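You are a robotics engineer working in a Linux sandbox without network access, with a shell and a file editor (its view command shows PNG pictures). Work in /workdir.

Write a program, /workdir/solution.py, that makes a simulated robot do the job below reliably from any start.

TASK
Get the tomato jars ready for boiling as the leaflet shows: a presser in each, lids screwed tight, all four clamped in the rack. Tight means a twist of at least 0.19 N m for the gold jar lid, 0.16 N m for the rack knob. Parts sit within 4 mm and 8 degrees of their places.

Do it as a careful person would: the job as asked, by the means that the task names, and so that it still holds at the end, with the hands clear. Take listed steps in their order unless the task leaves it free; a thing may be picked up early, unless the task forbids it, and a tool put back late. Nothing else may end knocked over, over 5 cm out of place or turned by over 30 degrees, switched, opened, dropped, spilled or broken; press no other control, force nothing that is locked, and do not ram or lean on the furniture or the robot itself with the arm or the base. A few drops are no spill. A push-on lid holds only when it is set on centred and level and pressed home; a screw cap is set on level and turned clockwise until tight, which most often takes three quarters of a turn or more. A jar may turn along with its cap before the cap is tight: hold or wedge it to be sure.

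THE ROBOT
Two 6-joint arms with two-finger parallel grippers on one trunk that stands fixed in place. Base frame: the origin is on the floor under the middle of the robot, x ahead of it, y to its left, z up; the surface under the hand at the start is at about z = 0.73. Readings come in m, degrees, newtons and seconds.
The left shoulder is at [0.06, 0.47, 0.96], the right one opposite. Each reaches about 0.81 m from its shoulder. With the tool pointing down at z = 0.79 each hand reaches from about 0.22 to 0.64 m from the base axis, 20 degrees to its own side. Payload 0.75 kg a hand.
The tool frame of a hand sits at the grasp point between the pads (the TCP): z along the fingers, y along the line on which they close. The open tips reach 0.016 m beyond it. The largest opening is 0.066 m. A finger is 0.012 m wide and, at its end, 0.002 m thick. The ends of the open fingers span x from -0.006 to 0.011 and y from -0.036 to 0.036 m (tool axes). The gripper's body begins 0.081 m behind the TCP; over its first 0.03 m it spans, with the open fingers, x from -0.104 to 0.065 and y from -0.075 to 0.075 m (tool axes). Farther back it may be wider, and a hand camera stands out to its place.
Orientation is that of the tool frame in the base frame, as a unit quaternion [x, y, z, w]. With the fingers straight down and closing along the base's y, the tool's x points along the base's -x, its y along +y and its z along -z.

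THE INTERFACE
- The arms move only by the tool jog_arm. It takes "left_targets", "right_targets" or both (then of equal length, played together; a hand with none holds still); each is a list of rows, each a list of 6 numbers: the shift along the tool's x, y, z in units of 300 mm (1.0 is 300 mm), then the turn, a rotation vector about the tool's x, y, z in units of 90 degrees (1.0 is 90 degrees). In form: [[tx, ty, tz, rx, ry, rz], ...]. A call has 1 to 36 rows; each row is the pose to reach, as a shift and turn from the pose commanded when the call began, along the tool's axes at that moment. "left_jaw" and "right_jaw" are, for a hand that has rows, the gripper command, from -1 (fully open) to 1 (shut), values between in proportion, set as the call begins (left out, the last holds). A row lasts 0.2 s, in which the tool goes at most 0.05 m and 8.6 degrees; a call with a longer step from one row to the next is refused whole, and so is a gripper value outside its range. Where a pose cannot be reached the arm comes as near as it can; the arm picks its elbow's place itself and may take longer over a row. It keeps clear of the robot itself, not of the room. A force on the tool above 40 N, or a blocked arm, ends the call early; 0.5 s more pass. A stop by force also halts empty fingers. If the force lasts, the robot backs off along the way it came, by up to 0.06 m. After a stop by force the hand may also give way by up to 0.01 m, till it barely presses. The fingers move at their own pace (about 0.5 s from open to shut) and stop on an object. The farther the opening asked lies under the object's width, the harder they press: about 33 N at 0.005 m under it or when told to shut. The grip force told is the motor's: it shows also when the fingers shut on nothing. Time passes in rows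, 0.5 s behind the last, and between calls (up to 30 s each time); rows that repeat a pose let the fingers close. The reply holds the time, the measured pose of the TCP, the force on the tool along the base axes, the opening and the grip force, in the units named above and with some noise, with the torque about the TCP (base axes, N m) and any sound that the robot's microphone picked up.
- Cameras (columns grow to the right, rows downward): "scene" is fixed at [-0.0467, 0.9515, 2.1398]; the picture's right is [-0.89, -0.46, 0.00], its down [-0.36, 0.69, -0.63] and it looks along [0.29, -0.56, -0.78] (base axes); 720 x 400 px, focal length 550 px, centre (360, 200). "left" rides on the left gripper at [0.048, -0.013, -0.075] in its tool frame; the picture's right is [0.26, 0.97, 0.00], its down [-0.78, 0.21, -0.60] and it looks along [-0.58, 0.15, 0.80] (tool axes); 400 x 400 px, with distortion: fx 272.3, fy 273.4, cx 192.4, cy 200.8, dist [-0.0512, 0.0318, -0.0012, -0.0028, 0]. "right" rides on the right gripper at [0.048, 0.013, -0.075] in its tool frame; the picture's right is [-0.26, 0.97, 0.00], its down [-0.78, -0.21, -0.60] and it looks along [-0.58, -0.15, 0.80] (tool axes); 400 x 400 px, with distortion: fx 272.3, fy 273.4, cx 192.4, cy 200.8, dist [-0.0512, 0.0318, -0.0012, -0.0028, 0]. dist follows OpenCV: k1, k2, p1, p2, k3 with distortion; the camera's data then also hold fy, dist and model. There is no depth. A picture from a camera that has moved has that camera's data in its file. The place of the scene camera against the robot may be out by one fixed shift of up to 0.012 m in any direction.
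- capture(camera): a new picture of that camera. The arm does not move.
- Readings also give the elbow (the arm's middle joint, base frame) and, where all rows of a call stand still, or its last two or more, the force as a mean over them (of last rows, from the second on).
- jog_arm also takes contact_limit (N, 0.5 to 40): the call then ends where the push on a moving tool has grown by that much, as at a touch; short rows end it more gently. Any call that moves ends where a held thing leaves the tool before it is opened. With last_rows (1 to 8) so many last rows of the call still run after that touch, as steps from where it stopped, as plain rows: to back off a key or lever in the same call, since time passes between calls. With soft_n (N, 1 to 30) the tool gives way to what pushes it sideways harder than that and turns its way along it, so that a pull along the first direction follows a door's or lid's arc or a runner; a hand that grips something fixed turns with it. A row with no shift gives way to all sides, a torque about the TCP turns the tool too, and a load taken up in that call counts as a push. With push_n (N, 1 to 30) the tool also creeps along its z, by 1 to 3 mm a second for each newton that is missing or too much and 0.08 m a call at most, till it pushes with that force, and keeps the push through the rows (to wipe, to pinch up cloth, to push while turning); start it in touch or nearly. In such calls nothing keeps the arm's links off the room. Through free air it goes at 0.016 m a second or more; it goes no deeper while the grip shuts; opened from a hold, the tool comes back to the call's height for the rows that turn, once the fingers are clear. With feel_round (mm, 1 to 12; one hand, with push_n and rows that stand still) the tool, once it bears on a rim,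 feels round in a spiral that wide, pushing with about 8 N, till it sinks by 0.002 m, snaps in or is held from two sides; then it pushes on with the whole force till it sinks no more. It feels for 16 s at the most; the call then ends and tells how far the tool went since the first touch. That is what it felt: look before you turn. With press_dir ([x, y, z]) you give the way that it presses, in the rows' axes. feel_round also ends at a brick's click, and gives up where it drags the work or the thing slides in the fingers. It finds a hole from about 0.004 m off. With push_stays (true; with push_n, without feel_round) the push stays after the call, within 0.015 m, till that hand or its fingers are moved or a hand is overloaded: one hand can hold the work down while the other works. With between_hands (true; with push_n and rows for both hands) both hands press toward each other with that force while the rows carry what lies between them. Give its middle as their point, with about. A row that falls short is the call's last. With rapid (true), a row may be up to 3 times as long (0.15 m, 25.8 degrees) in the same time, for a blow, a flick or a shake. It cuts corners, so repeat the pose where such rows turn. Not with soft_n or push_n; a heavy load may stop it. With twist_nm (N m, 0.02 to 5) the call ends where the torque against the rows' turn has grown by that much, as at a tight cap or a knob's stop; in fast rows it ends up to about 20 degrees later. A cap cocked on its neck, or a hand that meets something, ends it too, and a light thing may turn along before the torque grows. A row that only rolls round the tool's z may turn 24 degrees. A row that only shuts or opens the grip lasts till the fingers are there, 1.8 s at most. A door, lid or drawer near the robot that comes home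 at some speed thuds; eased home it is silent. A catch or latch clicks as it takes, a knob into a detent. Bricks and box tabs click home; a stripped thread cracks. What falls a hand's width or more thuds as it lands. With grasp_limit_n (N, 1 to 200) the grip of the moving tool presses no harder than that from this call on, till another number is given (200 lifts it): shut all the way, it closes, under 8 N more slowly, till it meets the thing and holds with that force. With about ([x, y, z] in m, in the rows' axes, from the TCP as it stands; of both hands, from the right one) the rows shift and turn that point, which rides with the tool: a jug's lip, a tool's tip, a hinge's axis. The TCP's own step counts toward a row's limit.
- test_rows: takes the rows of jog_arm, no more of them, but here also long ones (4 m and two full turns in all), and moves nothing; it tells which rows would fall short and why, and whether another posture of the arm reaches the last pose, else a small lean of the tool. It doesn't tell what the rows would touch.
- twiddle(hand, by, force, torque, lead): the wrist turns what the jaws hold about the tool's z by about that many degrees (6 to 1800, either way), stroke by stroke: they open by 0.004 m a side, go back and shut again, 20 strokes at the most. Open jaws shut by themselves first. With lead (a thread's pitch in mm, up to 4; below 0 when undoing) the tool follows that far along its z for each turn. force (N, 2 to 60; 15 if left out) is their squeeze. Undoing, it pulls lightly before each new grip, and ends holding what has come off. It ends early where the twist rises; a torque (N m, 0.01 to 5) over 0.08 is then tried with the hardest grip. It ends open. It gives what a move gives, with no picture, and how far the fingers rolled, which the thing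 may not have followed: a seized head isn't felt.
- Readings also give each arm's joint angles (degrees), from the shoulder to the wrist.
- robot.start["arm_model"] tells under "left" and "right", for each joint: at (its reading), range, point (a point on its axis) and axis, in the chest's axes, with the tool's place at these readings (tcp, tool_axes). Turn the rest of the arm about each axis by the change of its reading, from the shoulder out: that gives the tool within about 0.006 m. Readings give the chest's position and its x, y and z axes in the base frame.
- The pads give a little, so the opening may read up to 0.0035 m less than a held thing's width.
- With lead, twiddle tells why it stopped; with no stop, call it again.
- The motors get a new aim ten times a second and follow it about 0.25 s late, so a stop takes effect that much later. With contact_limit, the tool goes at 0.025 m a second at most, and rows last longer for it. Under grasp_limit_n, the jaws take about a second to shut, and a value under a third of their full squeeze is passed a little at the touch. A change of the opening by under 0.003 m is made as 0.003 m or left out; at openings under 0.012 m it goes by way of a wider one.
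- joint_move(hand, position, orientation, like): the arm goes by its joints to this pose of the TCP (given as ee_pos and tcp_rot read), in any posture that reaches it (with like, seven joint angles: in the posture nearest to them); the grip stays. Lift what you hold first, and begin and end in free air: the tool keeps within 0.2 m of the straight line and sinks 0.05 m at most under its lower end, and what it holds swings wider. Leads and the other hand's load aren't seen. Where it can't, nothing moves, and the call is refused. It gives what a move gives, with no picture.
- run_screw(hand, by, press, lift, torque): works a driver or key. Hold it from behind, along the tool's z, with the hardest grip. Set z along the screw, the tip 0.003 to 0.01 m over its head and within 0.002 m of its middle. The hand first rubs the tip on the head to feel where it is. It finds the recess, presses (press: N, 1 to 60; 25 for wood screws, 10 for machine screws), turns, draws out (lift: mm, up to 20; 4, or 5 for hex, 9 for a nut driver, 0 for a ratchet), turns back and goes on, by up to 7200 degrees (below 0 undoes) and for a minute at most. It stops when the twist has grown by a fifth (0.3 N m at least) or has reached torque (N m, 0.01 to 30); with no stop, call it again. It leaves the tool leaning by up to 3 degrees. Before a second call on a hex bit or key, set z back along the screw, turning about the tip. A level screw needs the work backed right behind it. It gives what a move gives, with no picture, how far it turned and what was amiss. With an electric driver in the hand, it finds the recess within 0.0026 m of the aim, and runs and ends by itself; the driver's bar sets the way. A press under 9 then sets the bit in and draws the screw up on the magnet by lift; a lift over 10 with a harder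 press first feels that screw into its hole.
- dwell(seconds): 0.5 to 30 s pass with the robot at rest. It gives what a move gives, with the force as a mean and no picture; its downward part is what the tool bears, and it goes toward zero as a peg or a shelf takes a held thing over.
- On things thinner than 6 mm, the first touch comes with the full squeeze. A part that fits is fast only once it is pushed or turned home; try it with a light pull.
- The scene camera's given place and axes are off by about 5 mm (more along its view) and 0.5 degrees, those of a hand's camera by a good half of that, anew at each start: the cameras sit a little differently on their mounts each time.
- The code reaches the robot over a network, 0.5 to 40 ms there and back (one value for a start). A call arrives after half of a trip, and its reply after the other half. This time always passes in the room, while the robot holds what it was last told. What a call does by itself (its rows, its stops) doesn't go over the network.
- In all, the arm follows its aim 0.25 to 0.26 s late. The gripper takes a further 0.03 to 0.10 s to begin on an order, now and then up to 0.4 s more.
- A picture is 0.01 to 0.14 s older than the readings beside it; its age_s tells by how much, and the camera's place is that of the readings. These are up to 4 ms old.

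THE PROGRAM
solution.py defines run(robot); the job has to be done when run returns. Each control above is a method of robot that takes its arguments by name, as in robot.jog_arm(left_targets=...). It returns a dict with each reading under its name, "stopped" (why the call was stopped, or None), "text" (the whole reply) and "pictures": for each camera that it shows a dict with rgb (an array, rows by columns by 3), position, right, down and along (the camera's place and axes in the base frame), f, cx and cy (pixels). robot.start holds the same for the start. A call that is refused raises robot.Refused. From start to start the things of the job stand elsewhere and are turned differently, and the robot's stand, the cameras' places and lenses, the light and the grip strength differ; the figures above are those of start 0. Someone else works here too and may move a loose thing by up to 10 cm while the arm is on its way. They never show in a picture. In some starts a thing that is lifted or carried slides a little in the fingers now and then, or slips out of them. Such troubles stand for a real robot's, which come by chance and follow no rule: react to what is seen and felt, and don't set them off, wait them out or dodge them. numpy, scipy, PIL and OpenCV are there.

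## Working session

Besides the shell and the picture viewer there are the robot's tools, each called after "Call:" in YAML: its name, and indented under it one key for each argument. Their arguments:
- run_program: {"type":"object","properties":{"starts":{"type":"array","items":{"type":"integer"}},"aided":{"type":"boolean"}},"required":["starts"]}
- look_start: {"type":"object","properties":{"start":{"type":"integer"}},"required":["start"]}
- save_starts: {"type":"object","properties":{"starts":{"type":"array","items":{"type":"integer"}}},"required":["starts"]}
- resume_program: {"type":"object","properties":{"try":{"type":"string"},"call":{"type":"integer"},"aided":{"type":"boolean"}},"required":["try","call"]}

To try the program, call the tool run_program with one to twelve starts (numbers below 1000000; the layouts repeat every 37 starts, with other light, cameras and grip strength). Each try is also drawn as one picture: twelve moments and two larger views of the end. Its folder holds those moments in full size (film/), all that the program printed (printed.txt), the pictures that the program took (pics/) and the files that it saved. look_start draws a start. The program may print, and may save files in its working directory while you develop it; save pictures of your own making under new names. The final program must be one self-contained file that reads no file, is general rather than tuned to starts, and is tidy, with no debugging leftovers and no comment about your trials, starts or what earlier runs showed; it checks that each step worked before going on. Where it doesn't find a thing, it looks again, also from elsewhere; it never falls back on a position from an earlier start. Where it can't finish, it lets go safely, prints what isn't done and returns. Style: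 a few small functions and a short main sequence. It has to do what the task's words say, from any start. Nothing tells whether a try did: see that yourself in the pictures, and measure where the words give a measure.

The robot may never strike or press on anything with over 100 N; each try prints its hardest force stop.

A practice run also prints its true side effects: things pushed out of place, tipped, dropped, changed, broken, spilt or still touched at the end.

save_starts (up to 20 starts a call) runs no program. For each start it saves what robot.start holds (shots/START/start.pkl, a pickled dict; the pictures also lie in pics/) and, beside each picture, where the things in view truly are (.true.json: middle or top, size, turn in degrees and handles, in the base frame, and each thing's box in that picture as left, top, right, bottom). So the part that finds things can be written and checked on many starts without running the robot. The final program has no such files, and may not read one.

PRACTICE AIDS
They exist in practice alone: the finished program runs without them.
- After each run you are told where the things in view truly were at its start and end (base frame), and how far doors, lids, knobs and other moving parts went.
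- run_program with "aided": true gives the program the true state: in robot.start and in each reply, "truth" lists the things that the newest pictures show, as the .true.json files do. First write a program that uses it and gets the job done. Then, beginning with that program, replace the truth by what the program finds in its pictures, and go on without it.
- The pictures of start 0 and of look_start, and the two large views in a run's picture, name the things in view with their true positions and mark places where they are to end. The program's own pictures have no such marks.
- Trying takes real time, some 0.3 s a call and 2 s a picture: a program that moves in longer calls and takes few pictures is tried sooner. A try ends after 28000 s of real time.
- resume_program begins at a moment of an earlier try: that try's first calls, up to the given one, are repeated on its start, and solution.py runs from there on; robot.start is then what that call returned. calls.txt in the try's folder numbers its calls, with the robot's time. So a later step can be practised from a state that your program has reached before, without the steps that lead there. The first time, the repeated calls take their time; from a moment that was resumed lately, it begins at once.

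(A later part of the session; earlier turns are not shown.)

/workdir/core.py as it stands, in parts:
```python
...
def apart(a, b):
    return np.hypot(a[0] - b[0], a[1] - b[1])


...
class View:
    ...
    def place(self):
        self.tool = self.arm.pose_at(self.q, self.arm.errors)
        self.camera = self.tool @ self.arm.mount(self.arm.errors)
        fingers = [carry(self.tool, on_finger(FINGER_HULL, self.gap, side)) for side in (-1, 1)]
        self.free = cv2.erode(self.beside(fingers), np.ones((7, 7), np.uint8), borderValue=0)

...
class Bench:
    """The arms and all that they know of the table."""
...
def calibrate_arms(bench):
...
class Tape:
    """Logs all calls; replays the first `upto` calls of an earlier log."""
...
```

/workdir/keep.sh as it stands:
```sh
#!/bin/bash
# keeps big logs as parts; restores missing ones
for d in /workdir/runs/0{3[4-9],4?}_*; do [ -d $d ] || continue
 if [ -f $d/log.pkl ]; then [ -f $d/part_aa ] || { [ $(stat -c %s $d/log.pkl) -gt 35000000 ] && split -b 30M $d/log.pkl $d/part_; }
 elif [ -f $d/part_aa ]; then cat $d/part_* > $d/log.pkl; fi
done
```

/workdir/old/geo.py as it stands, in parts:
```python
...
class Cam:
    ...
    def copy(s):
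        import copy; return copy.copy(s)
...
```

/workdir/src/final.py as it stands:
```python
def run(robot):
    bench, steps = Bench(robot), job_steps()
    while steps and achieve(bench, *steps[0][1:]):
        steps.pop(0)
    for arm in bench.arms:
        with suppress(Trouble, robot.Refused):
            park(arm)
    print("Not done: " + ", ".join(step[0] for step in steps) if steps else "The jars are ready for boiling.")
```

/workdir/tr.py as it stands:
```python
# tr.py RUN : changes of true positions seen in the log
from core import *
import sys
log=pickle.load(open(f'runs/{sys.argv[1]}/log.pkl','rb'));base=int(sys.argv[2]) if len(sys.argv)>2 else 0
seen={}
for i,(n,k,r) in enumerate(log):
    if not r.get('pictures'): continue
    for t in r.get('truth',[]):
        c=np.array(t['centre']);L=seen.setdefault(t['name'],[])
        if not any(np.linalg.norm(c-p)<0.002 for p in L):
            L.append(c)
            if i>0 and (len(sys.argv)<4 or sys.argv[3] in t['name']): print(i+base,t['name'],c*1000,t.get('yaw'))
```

Call:
run_program:
  starts: [11,13,15,16,18,19]
  aided: true

```text
start 11: the program ran to its end; ended at 917 s after 383 calls; force stops 0; side effects: none; picture: runs/039_start11/film.png
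truly, at the start (base frame, m): boiling rack middle [0.464, -0.052, 0.794], turned -93.0 degrees; small tomato jar middle [0.479, 0.218, 0.779], turned -64.0 degrees; jar presser middle [0.402, 0.113, 0.746], turned -90.0 degrees; small tomato jar middle [0.506, 0.324, 0.779], turned 175.0 degrees; jar presser middle [0.307, 0.227, 0.738], turned -135.0 degrees; small tomato jar middle [0.593, 0.118, 0.779], turned 100.0 degrees; jar presser middle [0.372, 0.182, 0.746], turned 168.0 degrees; small tomato jar middle [0.612, 0.245, 0.779], turned -22.0 degrees; jar presser middle [0.314, 0.338, 0.738], turned 75.0 degrees; clamp plate middle [0.609, -0.242, 0.748], turned -86.0 degrees; gold jar lid middle [0.405, -0.22, 0.744], turned -90.0 degrees; gold jar lid middle [0.264, -0.262, 0.736], turned -63.0 degrees; gold jar lid middle [0.485, -0.314, 0.744], turned -74.0 degrees; gold jar lid middle [0.552, -0.416, 0.744], turned 179.0 degrees; rack knob middle [0.465, -0.39, 0.748], turned -90.0 degrees; jar lid board middle [0.515, -0.305, 0.734], turned -90.0 degrees
truly, at the end (base frame, m): boiling rack middle [0.299, 0.003, 0.794], turned -97.0 degrees; small tomato jar middle [0.479, 0.218, 0.779], turned -64.0 degrees; jar presser middle [0.402, 0.113, 0.746], turned -90.0 degrees; small tomato jar middle [0.338, -0.047, 0.778], turned 23.0 degrees; jar presser middle [0.307, 0.227, 0.738], turned -135.0 degrees; small tomato jar middle [0.593, 0.118, 0.779], turned 100.0 degrees; jar presser middle [0.372, 0.182, 0.746], turned 168.0 degrees; small tomato jar middle [0.612, 0.245, 0.779], turned -22.0 degrees; jar presser middle [0.314, 0.338, 0.738], turned 75.0 degrees; clamp plate middle [0.609, -0.242, 0.748], turned -86.0 degrees; gold jar lid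 middle [0.405, -0.22, 0.744], turned -90.0 degrees; gold jar lid middle [0.264, -0.262, 0.736], turned -63.0 degrees; gold jar lid middle [0.485, -0.314, 0.744], turned -74.0 degrees; gold jar lid middle [0.552, -0.416, 0.744], turned 179.0 degrees; rack knob middle [0.465, -0.39, 0.748], turned -90.0 degrees; jar lid board middle [0.515, -0.305, 0.734], turned -90.0 degrees
Trouble: test drop
Trouble: a jar cannot be gripped where it is
Trouble: the left arm cannot put a jar there

start 13: the program ran to its end; ended at 604 s after 261 calls; force stops 0; side effects: none; picture: runs/039_start13/film.png
truly, at the start (base frame, m): boiling rack middle [0.48, 0.005, 0.794], turned -90.0 degrees; small tomato jar middle [0.388, 0.162, 0.779], turned -107.0 degrees; jar presser middle [0.628, 0.266, 0.746], turned 5.0 degrees; small tomato jar middle [0.507, 0.27, 0.779], turned 85.0 degrees; jar presser middle [0.344, 0.383, 0.738], turned -29.0 degrees; small tomato jar middle [0.605, 0.166, 0.779], turned -95.0 degrees; jar presser middle [0.402, 0.299, 0.746], turned -90.0 degrees; small tomato jar middle [0.506, 0.36, 0.779], turned -23.0 degrees; jar presser middle [0.288, 0.302, 0.738], turned -156.0 degrees; clamp plate middle [0.594, -0.2, 0.748], turned -90.0 degrees; gold jar lid middle [0.461, -0.254, 0.744], turned 168.0 degrees; gold jar lid middle [0.317, -0.277, 0.736], turned 109.0 degrees; gold jar lid middle [0.487, -0.17, 0.744], turned -90.0 degrees; gold jar lid middle [0.554, -0.355, 0.744], turned -126.0 degrees; rack knob middle [0.465, -0.34, 0.748], turned -90.0 degrees; tomato jar board middle [0.515, 0.265, 0.734], turned -90.0 degrees
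truly, at the end (base frame, m): boiling rack middle [0.286, -0.006, 0.794], turned -91.0 degrees; small tomato jar middle [0.331, -0.052, 0.778], turned -119.0 degrees; jar presser middle [0.628, 0.266, 0.746], turned 5.0 degrees; small tomato jar middle [0.507, 0.27, 0.779], turned 85.0 degrees; jar presser middle [0.344, 0.383, 0.738], turned -29.0 degrees; small tomato jar middle [0.605, 0.166, 0.779], turned -95.0 degrees; jar presser middle [0.402, 0.299, 0.746], turned -90.0 degrees; small tomato jar middle [0.506, 0.36, 0.779], turned -23.0 degrees; jar presser middle [0.288, 0.302, 0.738], turned -156.0 degrees; clamp plate middle [0.594, -0.2, 0.748], turned -90.0 degrees; gold jar lid middle [0.461, -0.254, 0.744], turned 168.0 degrees; gold jar lid middle [0.317, -0.277, 0.736], turned 109.0 degrees; gold jar lid middle [0.487, -0.17, 0.744], turned -90.0 degrees; gold jar lid middle [0.554, -0.355, 0.744], turned -126.0 degrees; rack knob middle [0.465, -0.34, 0.748], turned -90.0 degrees; tomato jar board middle [0.515, 0.265, 0.734], turned -90.0 degrees
Trouble: test drop
Trouble: a jar does not go all the way down

start 15: the program ran to its end; ended at 828 s after 334 calls; force stops 0; side effects: none; picture: runs/039_start15/film.png
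truly, at the start (base frame, m): boiling rack middle [0.488, 0.003, 0.794], turned -88.0 degrees; small tomato jar middle [0.475, 0.18, 0.779], turned -90.0 degrees; jar presser middle [0.618, 0.342, 0.746], turned -177.0 degrees; small tomato jar middle [0.487, 0.267, 0.779], turned 19.0 degrees; jar presser middle [0.31, 0.365, 0.738], turned 14.0 degrees; small tomato jar middle [0.608, 0.189, 0.779], turned 119.0 degrees; jar presser middle [0.29, 0.282, 0.738], turned 155.0 degrees; small tomato jar middle [0.526, 0.363, 0.779], turned 106.0 degrees; jar presser middle [0.402, 0.367, 0.746], turned -90.0 degrees; clamp plate middle [0.603, -0.277, 0.748], turned -178.0 degrees; gold jar lid middle [0.414, -0.157, 0.744], turned 8.0 degrees; gold jar lid middle [0.37, -0.281, 0.743], turned 112.0 degrees; gold jar lid middle [0.487, -0.17, 0.744], turned -90.0 degrees; gold jar lid middle [0.491, -0.26, 0.744], turned -90.0 degrees; rack knob middle [0.465, -0.34, 0.748], turned -90.0 degrees; tomato jar board middle [0.515, 0.265, 0.734], turned -90.0 degrees
truly, at the end (base frame, m): boiling rack middle [0.295, -0.002, 0.794], turned -84.0 degrees; small tomato jar middle [0.475, 0.18, 0.779], turned -90.0 degrees; jar presser middle [0.618, 0.342, 0.746], turned -177.0 degrees; small tomato jar middle [0.401, 0.088, 0.759], turned 55.0 degrees; jar presser middle [0.31, 0.365, 0.738], turned 14.0 degrees; small tomato jar middle [0.608, 0.189, 0.779], turned 119.0 degrees; jar presser middle [0.29, 0.282, 0.738], turned 155.0 degrees; small tomato jar middle [0.526, 0.363, 0.779], turned 106.0 degrees; jar presser middle [0.402, 0.367, 0.746], turned -90.0 degrees; clamp plate middle [0.603, -0.277, 0.748], turned -178.0 degrees; gold jar lid middle [0.414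, -0.157, 0.744], turned 8.0 degrees; gold jar lid middle [0.37, -0.281, 0.743], turned 112.0 degrees; gold jar lid middle [0.487, -0.17, 0.744], turned -90.0 degrees; gold jar lid middle [0.491, -0.26, 0.744], turned -90.0 degrees; rack knob middle [0.465, -0.34, 0.748], turned -90.0 degrees; tomato jar board middle [0.515, 0.265, 0.734], turned -90.0 degrees
Trouble: test drop
Trouble: a jar cannot be gripped where it is
Trouble: a jar cannot be gripped where it is
Trouble: a jar cannot be gripped where it is
Trouble: a jar cannot be gripped where it is
Trouble: a jar cannot be gripped where it is
Not done: jar 1

start 16: the program ran to its end; ended at 820 s after 346 calls; force stops 0; side effects: none; picture: runs/039_start16/film.png
truly, at the start (base frame, m): boiling rack middle [0.527, -0.095, 0.794], turned -96.0 degrees; small tomato jar middle [0.525, 0.08, 0.779], turned -90.0 degrees; jar presser middle [0.437, 0.103, 0.746], turned -120.0 degrees; small tomato jar middle [0.546, 0.265, 0.779], turned 107.0 degrees; jar presser middle [0.345, 0.177, 0.738], turned -114.0 degrees; small tomato jar middle [0.615, 0.08, 0.779], turned -90.0 degrees; jar presser middle [0.452, 0.199, 0.746], turned -90.0 degrees; small tomato jar middle [0.649, 0.206, 0.779], turned -124.0 degrees; jar presser middle [0.379, 0.271, 0.738], turned 160.0 degrees; clamp plate middle [0.644, -0.3, 0.748], turned -90.0 degrees; gold jar lid middle [0.402, -0.435, 0.741], turned 85.0 degrees; gold jar lid middle [0.46, -0.334, 0.744], turned 148.0 degrees; gold jar lid middle [0.595, -0.45, 0.744], turned -174.0 degrees; gold jar lid middle [0.541, -0.36, 0.744], turned -90.0 degrees; rack knob middle [0.515, -0.44, 0.748], turned -90.0 degrees; jar lid board middle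 [0.565, -0.355, 0.734], turned -90.0 degrees
truly, at the end (base frame, m): boiling rack middle [0.296, 0.0, 0.794], turned -105.0 degrees; small tomato jar middle [0.525, 0.08, 0.779], turned -90.0 degrees; jar presser middle [0.437, 0.103, 0.746], turned -120.0 degrees; small tomato jar middle [0.212, 0.282, 0.758], turned 31.0 degrees; jar presser middle [0.345, 0.177, 0.738], turned -114.0 degrees; small tomato jar middle [0.615, 0.08, 0.779], turned -90.0 degrees; jar presser middle [0.452, 0.199, 0.746], turned -90.0 degrees; small tomato jar middle [0.649, 0.206, 0.779], turned -124.0 degrees; jar presser middle [0.379, 0.271, 0.738], turned 160.0 degrees; clamp plate middle [0.644, -0.3, 0.748], turned -90.0 degrees; gold jar lid middle [0.402, -0.435, 0.741], turned 85.0 degrees; gold jar lid middle [0.46, -0.334, 0.744], turned 148.0 degrees; gold jar lid middle [0.595, -0.45, 0.744], turned -174.0 degrees; gold jar lid middle [0.541, -0.36, 0.744], turned -90.0 degrees; rack knob middle [0.515, -0.44, 0.748], turned -90.0 degrees; tomato jar board middle [0.565, 0.165, 0.734], turned -90.0 degrees
Trouble: test drop
Trouble: a jar is no longer where it was
Trouble: a jar is no longer where it was
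Trouble: a jar is no longer where it was
Trouble: a jar is no longer where it was
Trouble: a jar cannot be gripped where it is
Not done: jar 1

start 18: the program ran to its end; ended at 433 s after 230 calls; force stops 0; side effects: none; picture: runs/039_start18/film.png
truly, at the start (base frame, m): boiling rack middle [0.48, -0.095, 0.794], turned -90.0 degrees; small tomato jar middle [0.47, 0.057, 0.779], turned -9.0 degrees; jar presser middle [0.382, 0.097, 0.746], turned 159.0 degrees; small tomato jar middle [0.475, 0.18, 0.779], turned -90.0 degrees; jar presser middle [0.313, 0.29, 0.738], turned 56.0 degrees; small tomato jar middle [0.565, 0.08, 0.779], turned -90.0 degrees; jar presser middle [0.407, 0.231, 0.746], turned -88.0 degrees; small tomato jar middle [0.604, 0.17, 0.779], turned -69.0 degrees; jar presser middle [0.332, 0.209, 0.738], turned -65.0 degrees; clamp plate middle [0.593, -0.29, 0.748], turned -88.0 degrees; gold jar lid middle [0.38, -0.463, 0.742], turned -136.0 degrees; gold jar lid middle [0.363, -0.363, 0.742], turned 113.0 degrees; gold jar lid middle [0.485, -0.264, 0.744], turned -88.0 degrees; gold jar lid middle [0.558, -0.418, 0.744], turned -100.0 degrees; rack knob middle [0.47, -0.435, 0.748], turned -88.0 degrees; jar lid board middle [0.516, -0.348, 0.734], turned -88.0 degrees
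truly, at the end (base frame, m): boiling rack middle [0.48, -0.095, 0.794], turned -90.0 degrees; small tomato jar middle [0.47, 0.057, 0.779], turned -9.0 degrees; jar presser middle [0.382, 0.097, 0.746], turned 159.0 degrees; small tomato jar middle [0.475, 0.18, 0.779], turned -90.0 degrees; jar presser middle [0.313, 0.29, 0.738], turned 56.0 degrees; small tomato jar middle [0.565, 0.08, 0.779], turned -90.0 degrees; jar presser middle [0.407, 0.231, 0.746], turned -88.0 degrees; small tomato jar middle [0.604, 0.17, 0.779], turned -69.0 degrees; jar presser middle [0.332, 0.209, 0.738], turned -65.0 degrees; clamp plate middle [0.593, -0.29, 0.748], turned -88.0 degrees; gold jar lid middle [0.38, -0.463, 0.742], turned -136.0 degrees; gold jar lid middle [0.363, -0.363, 0.742], turned 113.0 degrees; gold jar lid middle [0.485, -0.264, 0.744], turned -88.0 degrees; gold jar lid middle [0.558, -0.418, 0.744], turned -100.0 degrees; rack knob middle [0.47, -0.435, 0.748], turned -88.0 degrees; tomato jar board middle [0.515, 0.165, 0.734], turned -90.0 degrees
Trouble: the rack moved while it was measured
Trouble: the rack moved while it was measured
Trouble: the rack moved while it was measured
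Trouble: the rack moved while it was measured
Trouble: the rack moved while it was measured
Trouble: the rack moved while it was measured
Not done: measuring the rack

start 19: the program ran to its end; ended at 454 s after 197 calls; force stops 0; side effects: none; picture: runs/039_start19/film.png
truly, at the start (base frame, m): boiling rack middle [0.48, 0.005, 0.794], turned -90.0 degrees; small tomato jar middle [0.615, 0.239, 0.779], turned -86.0 degrees; jar presser middle [0.402, 0.163, 0.746], turned -90.0 degrees; small tomato jar middle [0.496, 0.326, 0.779], turned -104.0 degrees; jar presser middle [0.394, 0.258, 0.746], turned -141.0 degrees; small tomato jar middle [0.569, 0.154, 0.779], turned 13.0 degrees; jar presser middle [0.295, 0.3, 0.738], turned -76.0 degrees; small tomato jar middle [0.604, 0.368, 0.779], turned 77.0 degrees; jar presser middle [0.378, 0.357, 0.746], turned 105.0 degrees; clamp plate middle [0.597, -0.254, 0.748], turned 1.0 degrees; gold jar lid middle [0.266, -0.193, 0.736], turned 54.0 degrees; gold jar lid middle [0.382, -0.351, 0.744], turned 150.0 degrees; gold jar lid middle [0.487, -0.17, 0.744], turned -90.0 degrees; gold jar lid middle [0.538, -0.374, 0.744], turned 122.0 degrees; rack knob middle [0.465, -0.34, 0.748], turned -90.0 degrees; jar lid board middle [0.515, -0.255, 0.734], turned -90.0 degrees
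truly, at the end (base frame, m): boiling rack middle [0.29, 0.003, 0.794], turned -90.0 degrees; small tomato jar middle [0.615, 0.239, 0.779], turned -86.0 degrees; jar presser middle [0.402, 0.163, 0.746], turned -90.0 degrees; small tomato jar middle [0.335, -0.043, 0.778], turned 100.0 degrees; jar presser middle [0.394, 0.258, 0.746], turned -141.0 degrees; small tomato jar middle [0.569, 0.154, 0.779], turned 13.0 degrees; jar presser middle [0.295, 0.3, 0.738], turned -76.0 degrees; small tomato jar middle [0.604, 0.368, 0.779], turned 77.0 degrees; jar presser middle [0.378, 0.357, 0.746], turned 105.0 degrees; clamp plate middle [0.597, -0.254, 0.748], turned 1.0 degrees; gold jar lid middle [0.266, -0.193, 0.736], turned 54.0 degrees; gold jar lid middle [0.382, -0.351, 0.744], turned 150.0 degrees; gold jar lid middle [0.487, -0.17, 0.744], turned -90.0 degrees; gold jar lid middle [0.538, -0.374, 0.744], turned 122.0 degrees; rack knob middle [0.465, -0.34, 0.748], turned -90.0 degrees; tomato jar board middle [0.515, 0.265, 0.734], turned -90.0 degrees
Trouble: test drop
```

```bash
cd /workdir; bash keep.sh; cat runs/039_start18/log.txt | head -8; cat > t65.py <<'E'
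from dv import *
import sys,core
def gauge(run,verbose=True):
    t=Tape(None,run);b=Bench(t);cal=core.calibrate;last={}
    def spy(arm,s,f):
        r=cal(arm,s,f);last[arm.name]=(arm,s,r,arm.errors.copy());return r
    core.calibrate=spy;sp=core.spot_rack;spots=[]
    def spy2(a):
        r=sp(a);spots.append(r);return r
    core.spot_rack=spy2
    try: calibrate_arms(b)
    except Trouble as e: print(e)
    core.calibrate=cal;core.spot_rack=sp
    for n,(arm,S,rack,err) in last.items():
        arm.errors=err;arm.frame=np.eye(4)
        for v,o in S: v.place()
        print(run,n,len(S),err,rack[:2,3]*1000,np.array([apart((v.camera@np.linalg.inv(o))[:3,3],rack[:3,3])*1000 for v,o in S]))
    print(np.array(spots)*1000)
    return t,b
if __name__=='__main__': gauge(sys.argv[1])
E
python t65.py 039_start18
```

```text
0 == calibrate_arms []
37 TROUBLE the rack moved while it was measured
39 == calibrate_arms []
75 TROUBLE the rack moved while it was measured
77 == calibrate_arms []
113 TROUBLE the rack moved while it was measured
115 == calibrate_arms []
151 TROUBLE the rack moved while it was measured
the rack moved while it was measured
039_start18 left 7 [-0.01 -0.19 -0.5   0.92  1.54 -1.95  3.6   0.98 -3.46  0.   -0.21  0.01 -1.52 -0.05  0.42] [475.93 -97.28] [0.03 0.07 0.45 0.09 0.18 0.16 0.14]
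039_start18 right 7 [ 0.01  0.3  -0.68 -3.62  0.64  5.19 -2.46 -0.8  -0.59 -0.02 -0.26  0.4  -2.47 -0.26 -0.15] [ 487.11 -105.11] [0.04 0.25 0.15 0.11 0.03 0.23 0.1 ]
[[493.58 -98.06 730.  ]
 [465.5  -81.83 730.  ]
 [492.39 -81.34 730.  ]]
```

```bash
cd /workdir && for s in 11 13 16 19 15; do echo S$s; awk '/TEST/{f=1} f' runs/039_start$s/log.txt | grep -v "survey\|rack \[\|==\|dip\|watch" | cut -c1-90 | head -$([ $s = 15 ] && echo 7 || echo 34) | tr -s ' ' | tr '\n' ';'; echo; python tr.py 039_start$s 0 "small tomato" | cut -c1-4,21- | tr '\n' ';' | cut -c1-800; echo; done
```

```text
S11
108 TEST tip [466. 14. 730.] 167;113 TROUBLE test drop;158 fit jar [371.59 29.17 783.68] 108.5 0.6 0.9;158 plan [-inf 0.];158 plan [-inf 0.];158 plan [ 8.93 126. ];162 fit jar [371.36 29.12 784.37] 108.6 0.53 0.89;167 gripped 56.2 [2.99 0.69 7.61];180 fit jar [277.33 380.98 753.88] 83.3 0.57 0.92;180 plan [-inf 0.];180 plan [-inf 0.];180 plan [ 5.38 102. ];185 fit jar [278.74 382.76 757.15] 83.4 0.55 0.84;189 gripped 56.0 [ 2.66 -0.75 8.28];201 fit jar [279.04 379.56 752.84] 83.3 0.59 0.92;201 plan [-inf 0.];201 plan [-inf 0.];201 plan [ 5.81 126. ];206 fit jar [278.25 378. 752.31] 83.4 0.56 0.69;216 gripped 56.5 [ 3.49 0.06 10.59];222 TROUBLE a jar cannot be gripped where it is;268 fit jar [197.51 415.65 757.81] 91.9 0.8 0.88;268 plan [ 0.51 48. ];274 fit jar [196.28 416.02 756.28] 90.3 0.6 0.87;278 gripped 55.4 [ 3.79 -0.39 8.88];290 held [-1.53 0.41 0.05 0.53 -5.78 -0. ] 0.68;292 TROUBLE the left arm cannot put a jar there;299 held [-0.01 -0.06 0.16 0.21 -0.26 0. ] 0.62;352 fit jar [245.71 394.21 729.74] 0.4 0.85 0.85;352 plan [26.1 12. ];355 fit jar [245.96 394.13 729.53] 0.4 0.85 0.87;358 gripped 56.0 [2.6 0.32 8.76];366 held [ 0.86 -0.16 -0.27 -0.11 0.41 0. ] 0.72;373 over [-0.35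 0.23 27.07];
118  [420.  23. 770.] 109.0;178  [240. 398. 759.] -112.0;228  [239. 400. 758.] -114.0;290  [339. -46. 816.] -170.0;299  [252. 395. 785.] -153.0;312  [251. 395. 771.] -153.0;380  [338. -47. 778.] 23.0;

S13
108 TEST tip [316. 218. 730.] 321;113 TROUBLE test drop;159 fit jar [327.09 201.07 757.49] 86.8 0.73 0.87;159 plan [15.09 48. ];163 fit jar [326.73 201.37 756.13] 85.2 0.65 0.87;172 gripped 55.4 [4.86 0.23 7.75];177 held [-0.16 -0.02 -0.27 -0.42 -2.23 -0. ] 0.63;180 over [-0.46 0.7 28.36];182 TROUBLE a jar does not go all the way down;187 held [ 4.91 -0.51 3.24 1.17 2.52 0. ] 0.59;236 fit jar [300.32 220.65 729.48] 0.3 0.84 0.87;236 plan [25.84 12. ];239 fit jar [300.36 221.07 729.14] 0.3 0.81 0.97;244 gripped 55.7 [3.01 0.05 8.14];248 held [ 1.21 0.01 -0.54 0.12 0.38 -0. ] 0.81;251 over [-0.62 0.14 29.31];253 down [ 0.45 -0.32 -0.61] [-1.6, 1.6, 3.2];260 fit jar [342.86 -48.21 737.13] 1.2 0.75 0.81;260 done jar 1 955s;
119  [348. 173. 760.] 57.0;177  [331. -51. 816.] 10.0;187  [289. 219. 778.] 49.0;196  [290. 218. 771.] 50.0;258  [331. -52. 778.] -119.0;

S16
113 TEST tip [288. 250. 730.] 106;117 TROUBLE test drop;162 fit jar [228.92 248.83 755.38] 86.5 0.5 0.55;162 TROUBLE a jar is no longer where it was;207 fit jar [228.98 248.51 755.2 ] 86.5 0.48 0.53;207 TROUBLE a jar is no longer where it was;252 fit jar [228.8 248.64 755.35] 86.4 0.49 0.54;252 TROUBLE a jar is no longer where it was;297 fit jar [228.63 248.64 755.6 ] 86.4 0.48 0.52;297 TROUBLE a jar is no longer where it was;342 fit jar [228.79 248.62 755.23] 86.5 0.5 0.54;342 plan [-inf 0.];342 plan [-inf 0.];342 plan [-inf 0.];342 TROUBLE a jar cannot be gripped where it is;
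122  [212. 282. 758.] 31.0;

S19
121 TEST tip [304. 184. 730.] 25;125 TROUBLE test drop;170 fit jar [313.44 201.09 756.38] 83.3 0.77 0.93;170 plan [19.32 40. ];174 fit jar [313.34 201.41 756.33] 82.4 0.76 0.88;179 gripped 55.4 [ 2.29 -0.76 8.53];184 held [ 1.07 0.95 -1.67 -0.83 0.43 0. ] 0.61;188 over [-0.57 0.3 29.08];190 down [-2.12 -0.18 2.15] [-10.4, 10.6, 8.5];196 fit jar [335.62 -36.5 738.02] 1.3 0.74 0.87;196 done jar 1 608s;
130  [350. 216. 761.] -64.0;184  [338. -45. 816.] 100.0;194  [335. -43. 778.] 100.0;

S15
104 TEST tip [452. 66. 730.] 179;108 TROUBLE test drop;153 fit jar [432.56 65.38 757.57] 86.9 0.7 0.94;153 plan [-inf 0.];153 plan [-inf 0.];153 plan [-inf 0.];153 TROUBLE a jar cannot be gripped where it is;
113  [401.  88. 759.] 55.0;
```

```bash
cd /workdir && ls && wc -l src/*.py && cat build.py && cat keep.sh
```

```text
ang.py
build.py
core.py
data.py
dv.py
e10.py
e11.py
e12.py
e12a.py
e3.py
e9.py
ed.py
final.py
keep.sh
lg.py
mont.py
o1.txt
o2.txt
o3.txt
o4.txt
old
p1.py
p2.py
p3.py
p4.py
pics
plan.py
runs
shots
solution.py
src
start0
t30.py
t31.py
t32.py
t33.py
t34.py
t35.py
t36.py
t37.py
t38.py
t39.py
t40.py
t41.py
t42.py
t43.py
t44.py
t45.py
t46.py
t47.py
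t48.py
t49.py
t50.py
t51.py
t52.py
t53.py
t54.py
t55.py
t56.py
t57.py
t58.py
t59.py
t60.py
t61.py
t62.py
t63.py
t64.py
t65.py
tr.py
v
   78 src/a_base.py
  241 src/b_arm.py
  114 src/c_view.py
  168 src/d_rack.py
   91 src/dev.py
  200 src/e_things.py
  280 src/f_bench.py
    8 src/final.py
  207 src/g_handling.py
  279 src/h_job.py
 1666 total
import sys,glob,re
# build.py [go [resume=RUN:N] [stop=NAME] [exp=FILE]] | final
core=''.join(open(f).read() for f in sorted(glob.glob('/workdir/src/[a-z]_*.py')))
dev=open('/workdir/src/dev.py').read()
open('/workdir/core.py','w').write(core+'REPLAY=();RESUME=();STOP=None\n'+dev)
clean=''.join(l for l in core.splitlines(True) if not re.match(r'\s*(log\(|dev_angle\(|dip = |if .*: log\()',l))
clean=re.sub(r'\n{4,}','\n\n\n',clean.rstrip('\n')+'\n\n\n'+open('/workdir/src/final.py').read())
open('/workdir/final.py','w').write(clean)
if sys.argv[1:]==['final']: open('/workdir/solution.py','w').write(clean)
elif len(sys.argv)>1:
    o=dict(a.split('=') for a in sys.argv[2:])
    res=(o['resume'].split(':')[0],int(o['resume'].split(':')[1])) if 'resume' in o else ()
    open('/workdir/solution.py','w').write(core+f'REPLAY=();RESUME={res!r};STOP={o.get("stop")!r}\n'+dev+(open(o['exp']).read() if 'exp' in o else ''))
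#!/bin/bash
# keeps big logs as parts; restores missing ones
for d in /workdir/runs/0{3[4-9],4?}_*; do [ -d $d ] || continue
 if [ -f $d/log.pkl ]; then [ -f $d/part_aa ] || { [ $(stat -c %s $d/log.pkl) -gt 35000000 ] && split -b 30M $d/log.pkl $d/part_; }
 elif [ -f $d/part_aa ]; then cat $d/part_* > $d/log.pkl; fi
done
```

```bash
cd /workdir && cat src/a_base.py src/b_arm.py
```

```text
import copy
from contextlib import suppress
from dataclasses import dataclass
from functools import cache

import cv2
import numpy as np
from scipy import ndimage
from scipy.optimize import least_squares
from scipy.spatial import cKDTree
from scipy.spatial.transform import Rotation

TABLE = 0.73
UP = np.array([0.0, 0.0, 1.0])


class Trouble(Exception):
    """A step did not work."""


class Stopped(Trouble):
    """A move ended early."""


# ---------------------------------------------------------------- geometry

def unit(v):
    return v / np.linalg.norm(v, axis=-1, keepdims=True)


def turn(degrees):
    """Rotation matrix of a rotation vector in degrees."""
    return cv2.Rodrigues(np.radians(np.asarray(degrees, float)))[0]


def turn_of(rotation):
    """Rotation vector, in degrees, of a rotation matrix."""
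    return np.degrees(Rotation.from_matrix(rotation).as_rotvec())


def pose(position=(0, 0, 0), rotation=np.eye(3)):
    result = np.eye(4)
    result[:3, :3], result[:3, 3] = rotation, position
    return result


def measured_pose(position, axes):
    u, _, vt = np.linalg.svd(np.transpose(axes))
    return pose(position, u @ vt)


def carry(frame, points):
    return np.asarray(points) @ frame[:3, :3].T + frame[:3, 3]


def shifted(frame, shift):
    return pose(frame[:3, 3] + shift, frame[:3, :3])


def difference(a, b):
    """Shift (m) and turn (degrees) that lead from pose b to pose a."""
    return np.r_[a[:3, 3] - b[:3, 3], turn_of(a[:3, :3] @ b[:3, :3].T)]


def pointing(yaw, lean=0.0, side=0.0):
    """Tool axes: fingers down, leaning toward the heading yaw and to its side."""
    return (turn([0, 0, yaw]) @ turn([0, -lean, 0]) @ turn([side, 0, 0])
            @ np.diag([-1.0, 1.0, -1.0]))


def heading(v):
    return np.degrees(np.arctan2(v[1], v[0]))


def apart(a, b):
    return np.hypot(a[0] - b[0], a[1] - b[1])


# ---------------------------------------------------------------- arms

JOINTS = [0, 1, 3, 4, 5, 6]
WRIST = pose([0, 0, -0.2])
REACH = 0.593
LEAST_BEND = 18
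FULL_GAP = 0.066
STICTION = np.array([0.25, 0.68, 0.35, 0.02, 0.08, 0.25])
SLACK = np.array([0.03, 0.08, 0.15, 0.12, 0.08, 0.25])
SAG = np.array([0, 2.1, 2.1, 0, 0, 0])
STIFFNESS = np.array([1, 4.8, 4.8, 1.4, 1, 0.43])


class Arm:
    """One arm. Poses are true poses: the readings corrected by self.errors."""

    def __init__(self, robot, name):
        self.robot, self.name = robot, name
        model, chest = robot.start["arm_model"][name], robot.start["chest position"]
        self.zero = np.array(model["at"])[JOINTS]
        self.limits = np.array(model["range"])[JOINTS]
        self.pivots = np.array(model["point"])[JOINTS] + chest
        self.axes = unit(np.array(model["axis"])[JOINTS])
        self.mirror = np.sign(self.axes[0, 2])
        self.tool = measured_pose(np.add(model["tcp"], chest), model["tool_axes"])
        self.given_mount = np.linalg.inv(self.tool) @ camera_pose(robot.start["pictures"][name])
        self.errors, self.frame = np.zeros(15), np.eye(4)
        self.side, self.table_tone = np.zeros(6), np.zeros(3)
        self.load, self.held = None, None
        self.running_torque, self.caution = np.inf, 0
        self.read(robot.start)
        self.relax()

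    def chain(self, q):
        """Read pose of the tool and its Jacobian (m and degrees per degree)."""
        frame, axes, pivots = np.eye(4), [], []
        for axis, pivot, angle in zip(self.axes, self.pivots, q - self.zero):
            axes.append(frame[:3, :3] @ axis)
            pivots.append(carry(frame, pivot))
            rotation = turn(axis * angle)
            frame = frame @ pose(pivot - rotation @ pivot, rotation)
        frame = frame @ self.tool
        levers = np.radians(np.cross(axes, frame[:3, 3] - pivots))
        return frame, np.c_[levers, axes].T

    def solve(self, goal, q):
        """Joint readings at which the read pose is goal."""
        weights = np.array([300.0] * 3 + [1.0] * 3)
        for _ in range(50):
            frame, jacobian = self.chain(q)
            miss = difference(goal, frame) * weights
            if np.abs(miss).max() < 2e-3:
                return q
            step = np.linalg.lstsq(jacobian * weights[:, None], miss, rcond=1e-4)[0]
            q = q + step * min(1, 15 / np.abs(step).max())
        raise Trouble(f"a pose is out of the {self.name} arm's reach")

    def stand(self, errors):
        middle = np.array([0.3, 0, TABLE])
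        tilt = turn([errors[13], errors[14], 0])
        return self.frame @ pose(middle - tilt @ middle + UP * errors[12] / 1000, tilt)

    def mount(self, errors):
        return pose(self.given_mount[:3, 3] + errors[6:9] / 1000,
                    turn(errors[9:12]) @ self.given_mount[:3, :3])

    def pose_at(self, q, errors):
        return self.stand(errors) @ self.chain(q + errors[:6])[0]

    @property
    def pose(self):
        return self.pose_at(self.q, self.errors)

    @property
    def shoulder(self):
        return carry(self.stand(self.errors), self.pivots[1])

    def joints_for(self, goal, q):
        offsets = self.errors[:6]
        return self.solve(np.linalg.inv(self.stand(self.errors)) @ goal, q + offsets) - offsets

    def stretch(self, goal):
        return np.linalg.norm((goal @ WRIST)[:3, 3] - self.shoulder)

    def bearing(self, goal):
        return heading((goal @ WRIST)[:3, 3] - self.shoulder)

    def roll(self, goal):
        """About how far the hand is turned from facing away from the shoulder."""
        return (self.bearing(goal) - heading(-goal[:3, 0]) + 180) % 360 - 180

    def posture(self, goal):
        guess = [self.mirror * self.bearing(goal), 10, 90, 0, 70, self.mirror * self.roll(goal)]
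        return self.joints_for(goal, np.array(guess))

    def reaches(self, goal):
        if not 0.22 < self.stretch(goal) < REACH or abs(self.bearing(goal)) > 90:
            return False
        try:
            q = self.posture(goal)
        except Trouble:
            return False
        return q[4] > LEAST_BEND and abs(q[3]) < 90 and np.all((q > self.limits[:, 0] + 4) & (q < self.limits[:, 1] - 4))

    def rolled(self, goal, angle):
        """The goal, turned about the fingers so that the last joint stands at that clockwise angle."""
        return self.pose_at(np.r_[self.posture(goal)[:5], self.mirror * angle], self.errors)

    def sag(self, q):
        frame, jacobian = self.chain(q)
        wrist_rise = jacobian[2] + np.radians(np.cross(jacobian[3:].T, -0.2 * frame[:3, 2]))[:, 2]
        return SAG * np.degrees(wrist_rise)

    def read(self, reply):
        """Take the joint readings, refined by the finer reading of the tool's position."""
        q = np.array(reply[self.name + "_joint angles"])[JOINTS]
        frame, jacobian = self.chain(q)
        levers, miss = jacobian[:3], reply[self.name + "_ee_pos"] - frame[:3, 3]
        self.q = q + levers.T @ np.linalg.solve(levers @ levers.T + 4e-6 * np.eye(3), miss)
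        self.reply, self.gap = reply, reply[self.name + "_finger_gap"]

    def jog(self, rows, gap=None, **options):
        options[self.name + "_targets"] = np.asarray(rows, float).tolist()
        if gap is not None:
            options[self.name + "_jaw"] = float(np.clip(1 - 2 * gap / FULL_GAP, -1, 1))
        self.read(self.robot.jog_arm(**options))
        return self.reply["stopped"]

    def send(self, commands, **options):
        """Play joint commands as rows; tell why the arm stopped, if it did."""
        for first in range(0, len(commands), 36):
            origin = np.linalg.inv(self.chain(self.command)[0])
            steps = [origin @ self.chain(c)[0] for c in commands[first:first + 36]]
            self.command = commands[first:first + 36][-1]
            stopped = self.jog([np.r_[s[:3, 3] / 0.3, turn_of(s[:3, :3]) / 90] for s in steps], **options)
            if stopped:
                self.command = self.q
                return stopped
        return None

    def way(self, q, goal):
        """Joint readings from q to goal. The wrist goes straight and the hand swings about the
        vertical, unless the wrist would have to straighten for that."""
        start, joints = self.pose_at(q, self.errors), [q]
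        swing = UP * (self.bearing(goal) - self.roll(goal) - self.bearing(start) + self.roll(start))
        tilt = turn_of(turn(-swing) @ goal[:3, :3] @ start[:3, :3].T)
        first, last = (start @ WRIST)[:3, 3], (goal @ WRIST)[:3, 3]
        for share in np.linspace(0, 1, 25)[1:]:
            wrist = pose(first + share * (last - first), turn(share * swing) @ turn(share * tilt) @ start[:3, :3])
            joints.append(self.joints_for(wrist @ np.linalg.inv(WRIST), joints[-1]))
            if joints[-1][4] < LEAST_BEND / 2:
                log("  by joints")
                return np.linspace(q, self.posture(goal), 25)
        dip = min(start[2, 3], goal[2, 3]) - min(self.pose_at(j, self.errors)[2, 3] for j in joints)
        if dip > 0.01: log("  dip", round(dip * 1000), round(min(start[2, 3], goal[2, 3]) * 1000))
        return np.array(joints)

    def path(self, goal, speed):
        """The way to goal as rows of at most that many metres, eased at both ends."""
        joints = self.way(self.q, goal)
        poses = [self.chain(q)[0] for q in joints]
        steps = np.array([difference(a, b) for a, b in zip(poses, poses[1:])]).reshape(-1, 2, 3)
        rows = np.max(np.linalg.norm(steps, axis=2) / [speed, 6]) * len(steps)
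        share = np.linspace(0, 1, int(1.5 * rows) + 3)
        eased = share ** 2 * (3 - 2 * share) * len(steps)
        return np.transpose([np.interp(eased, np.arange(len(joints)), column) for column in joints.T])

    def follow(self, joints, **options):
        """Go along joint readings, leading each joint by its friction and its sag."""
        moving = np.ptp(joints, axis=0) > SLACK
        side, commands = self.side, []
        for last, q in zip(joints, joints[1:]):
            side = np.where(moving & (np.abs(q - last) > 0.005), np.sign(q - last), side)
            commands.append(q + self.sag(q) + side * STICTION * np.where(moving, 1, 0.4))
        easing = np.linspace(self.command, commands[0], int(np.abs(commands[0] - self.command).max() / 1.5) + 2)
        stopped = self.send([*easing[1:-1], *commands, commands[-1]], **options)
        self.side = side
        if not stopped:
            self.command = self.command + (self.q - joints[-1]) * moving
        return stopped

    def glide(self, goal, speed=0.03, **options):
        return self.follow(self.path(goal, speed), **options)

    def nudge(self, shift):
        """A small level shift by the waist and the wrist alone, which stick the least."""
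        levers = self.chain(self.q)[1][:2] * [1, 0, 0, 0.5, 1, 0]
        change = np.linalg.lstsq(levers, shift[:2], rcond=None)[0] * [1, 0, 0, 0.5, 1, 0]
        return self.follow(np.linspace(self.q, self.q + change, 4))

    def move(self, goal, within=0.003, **options):
        """Glide to goal and trim until the tool is within that level distance of it."""
        stopped = self.glide(goal, **options)
        for _ in range(8):
            if stopped:
                raise Stopped(f"the {self.name} arm was stopped: {stopped}")
            miss = difference(goal, self.pose)
            level, slack = np.hypot(*miss[:2]), max(within, 0.0025)
            if level > 1.5 * slack or abs(miss[2]) > slack or np.linalg.norm(miss[3:]) > 500 * slack:
                stopped = self.glide(goal, speed=0.004 + level / 2)
            elif level > within:
                stopped = self.nudge(0.8 * miss[:3])
            else:
                return
        if stopped or np.linalg.norm(difference(goal, self.pose)[:3]) > within + 0.004:
            raise Trouble(f"the {self.name} arm does not get where it should")

    def rise(self, height):
        self.move(shifted(self.pose, UP * max(height - self.pose[2, 3], 0.002)), within=0.01, speed=0.02)

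    def bear(self, force):
        """Push what the fingers touch by that much more force (base axes)."""
        command = self.command + np.degrees(self.chain(self.q)[1][:3]).T @ force / STIFFNESS
        if self.send([*np.linspace(self.command, command, 4)[1:], *[command] * 4]):
            raise Stopped(f"the {self.name} arm pressed too hard")

    def press(self, force):
        """Press down until what the fingers touch bears that force."""
        for _ in range(3):
            miss = force - self.reply[self.name + "_ft_force"][2]
            if miss > 1.2:
                self.bear(-miss * UP)

    def twist(self, angle):
        """Roll the hand clockwise and tell the torque that it then bears."""
        angles = np.linspace(0, angle, int(np.ceil(abs(angle) / 8)) + 1)[1:]
        if self.send(self.command + np.outer(angles, [0, 0, 0, 0, 0, self.mirror])):
            raise Stopped(f"the {self.name} arm was stopped while it turned")
        return self.reply[self.name + "_torque"][2]

    def relax(self):
        self.command = self.q + self.sag(self.q)

    def grip(self, gap, rows=3, **options):
        self.jog(np.zeros((rows, 6)), gap, **options)
        return self.gap

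    def look(self):
        return View(self, self.robot.capture(camera=self.name)["pictures"][self.name])
```

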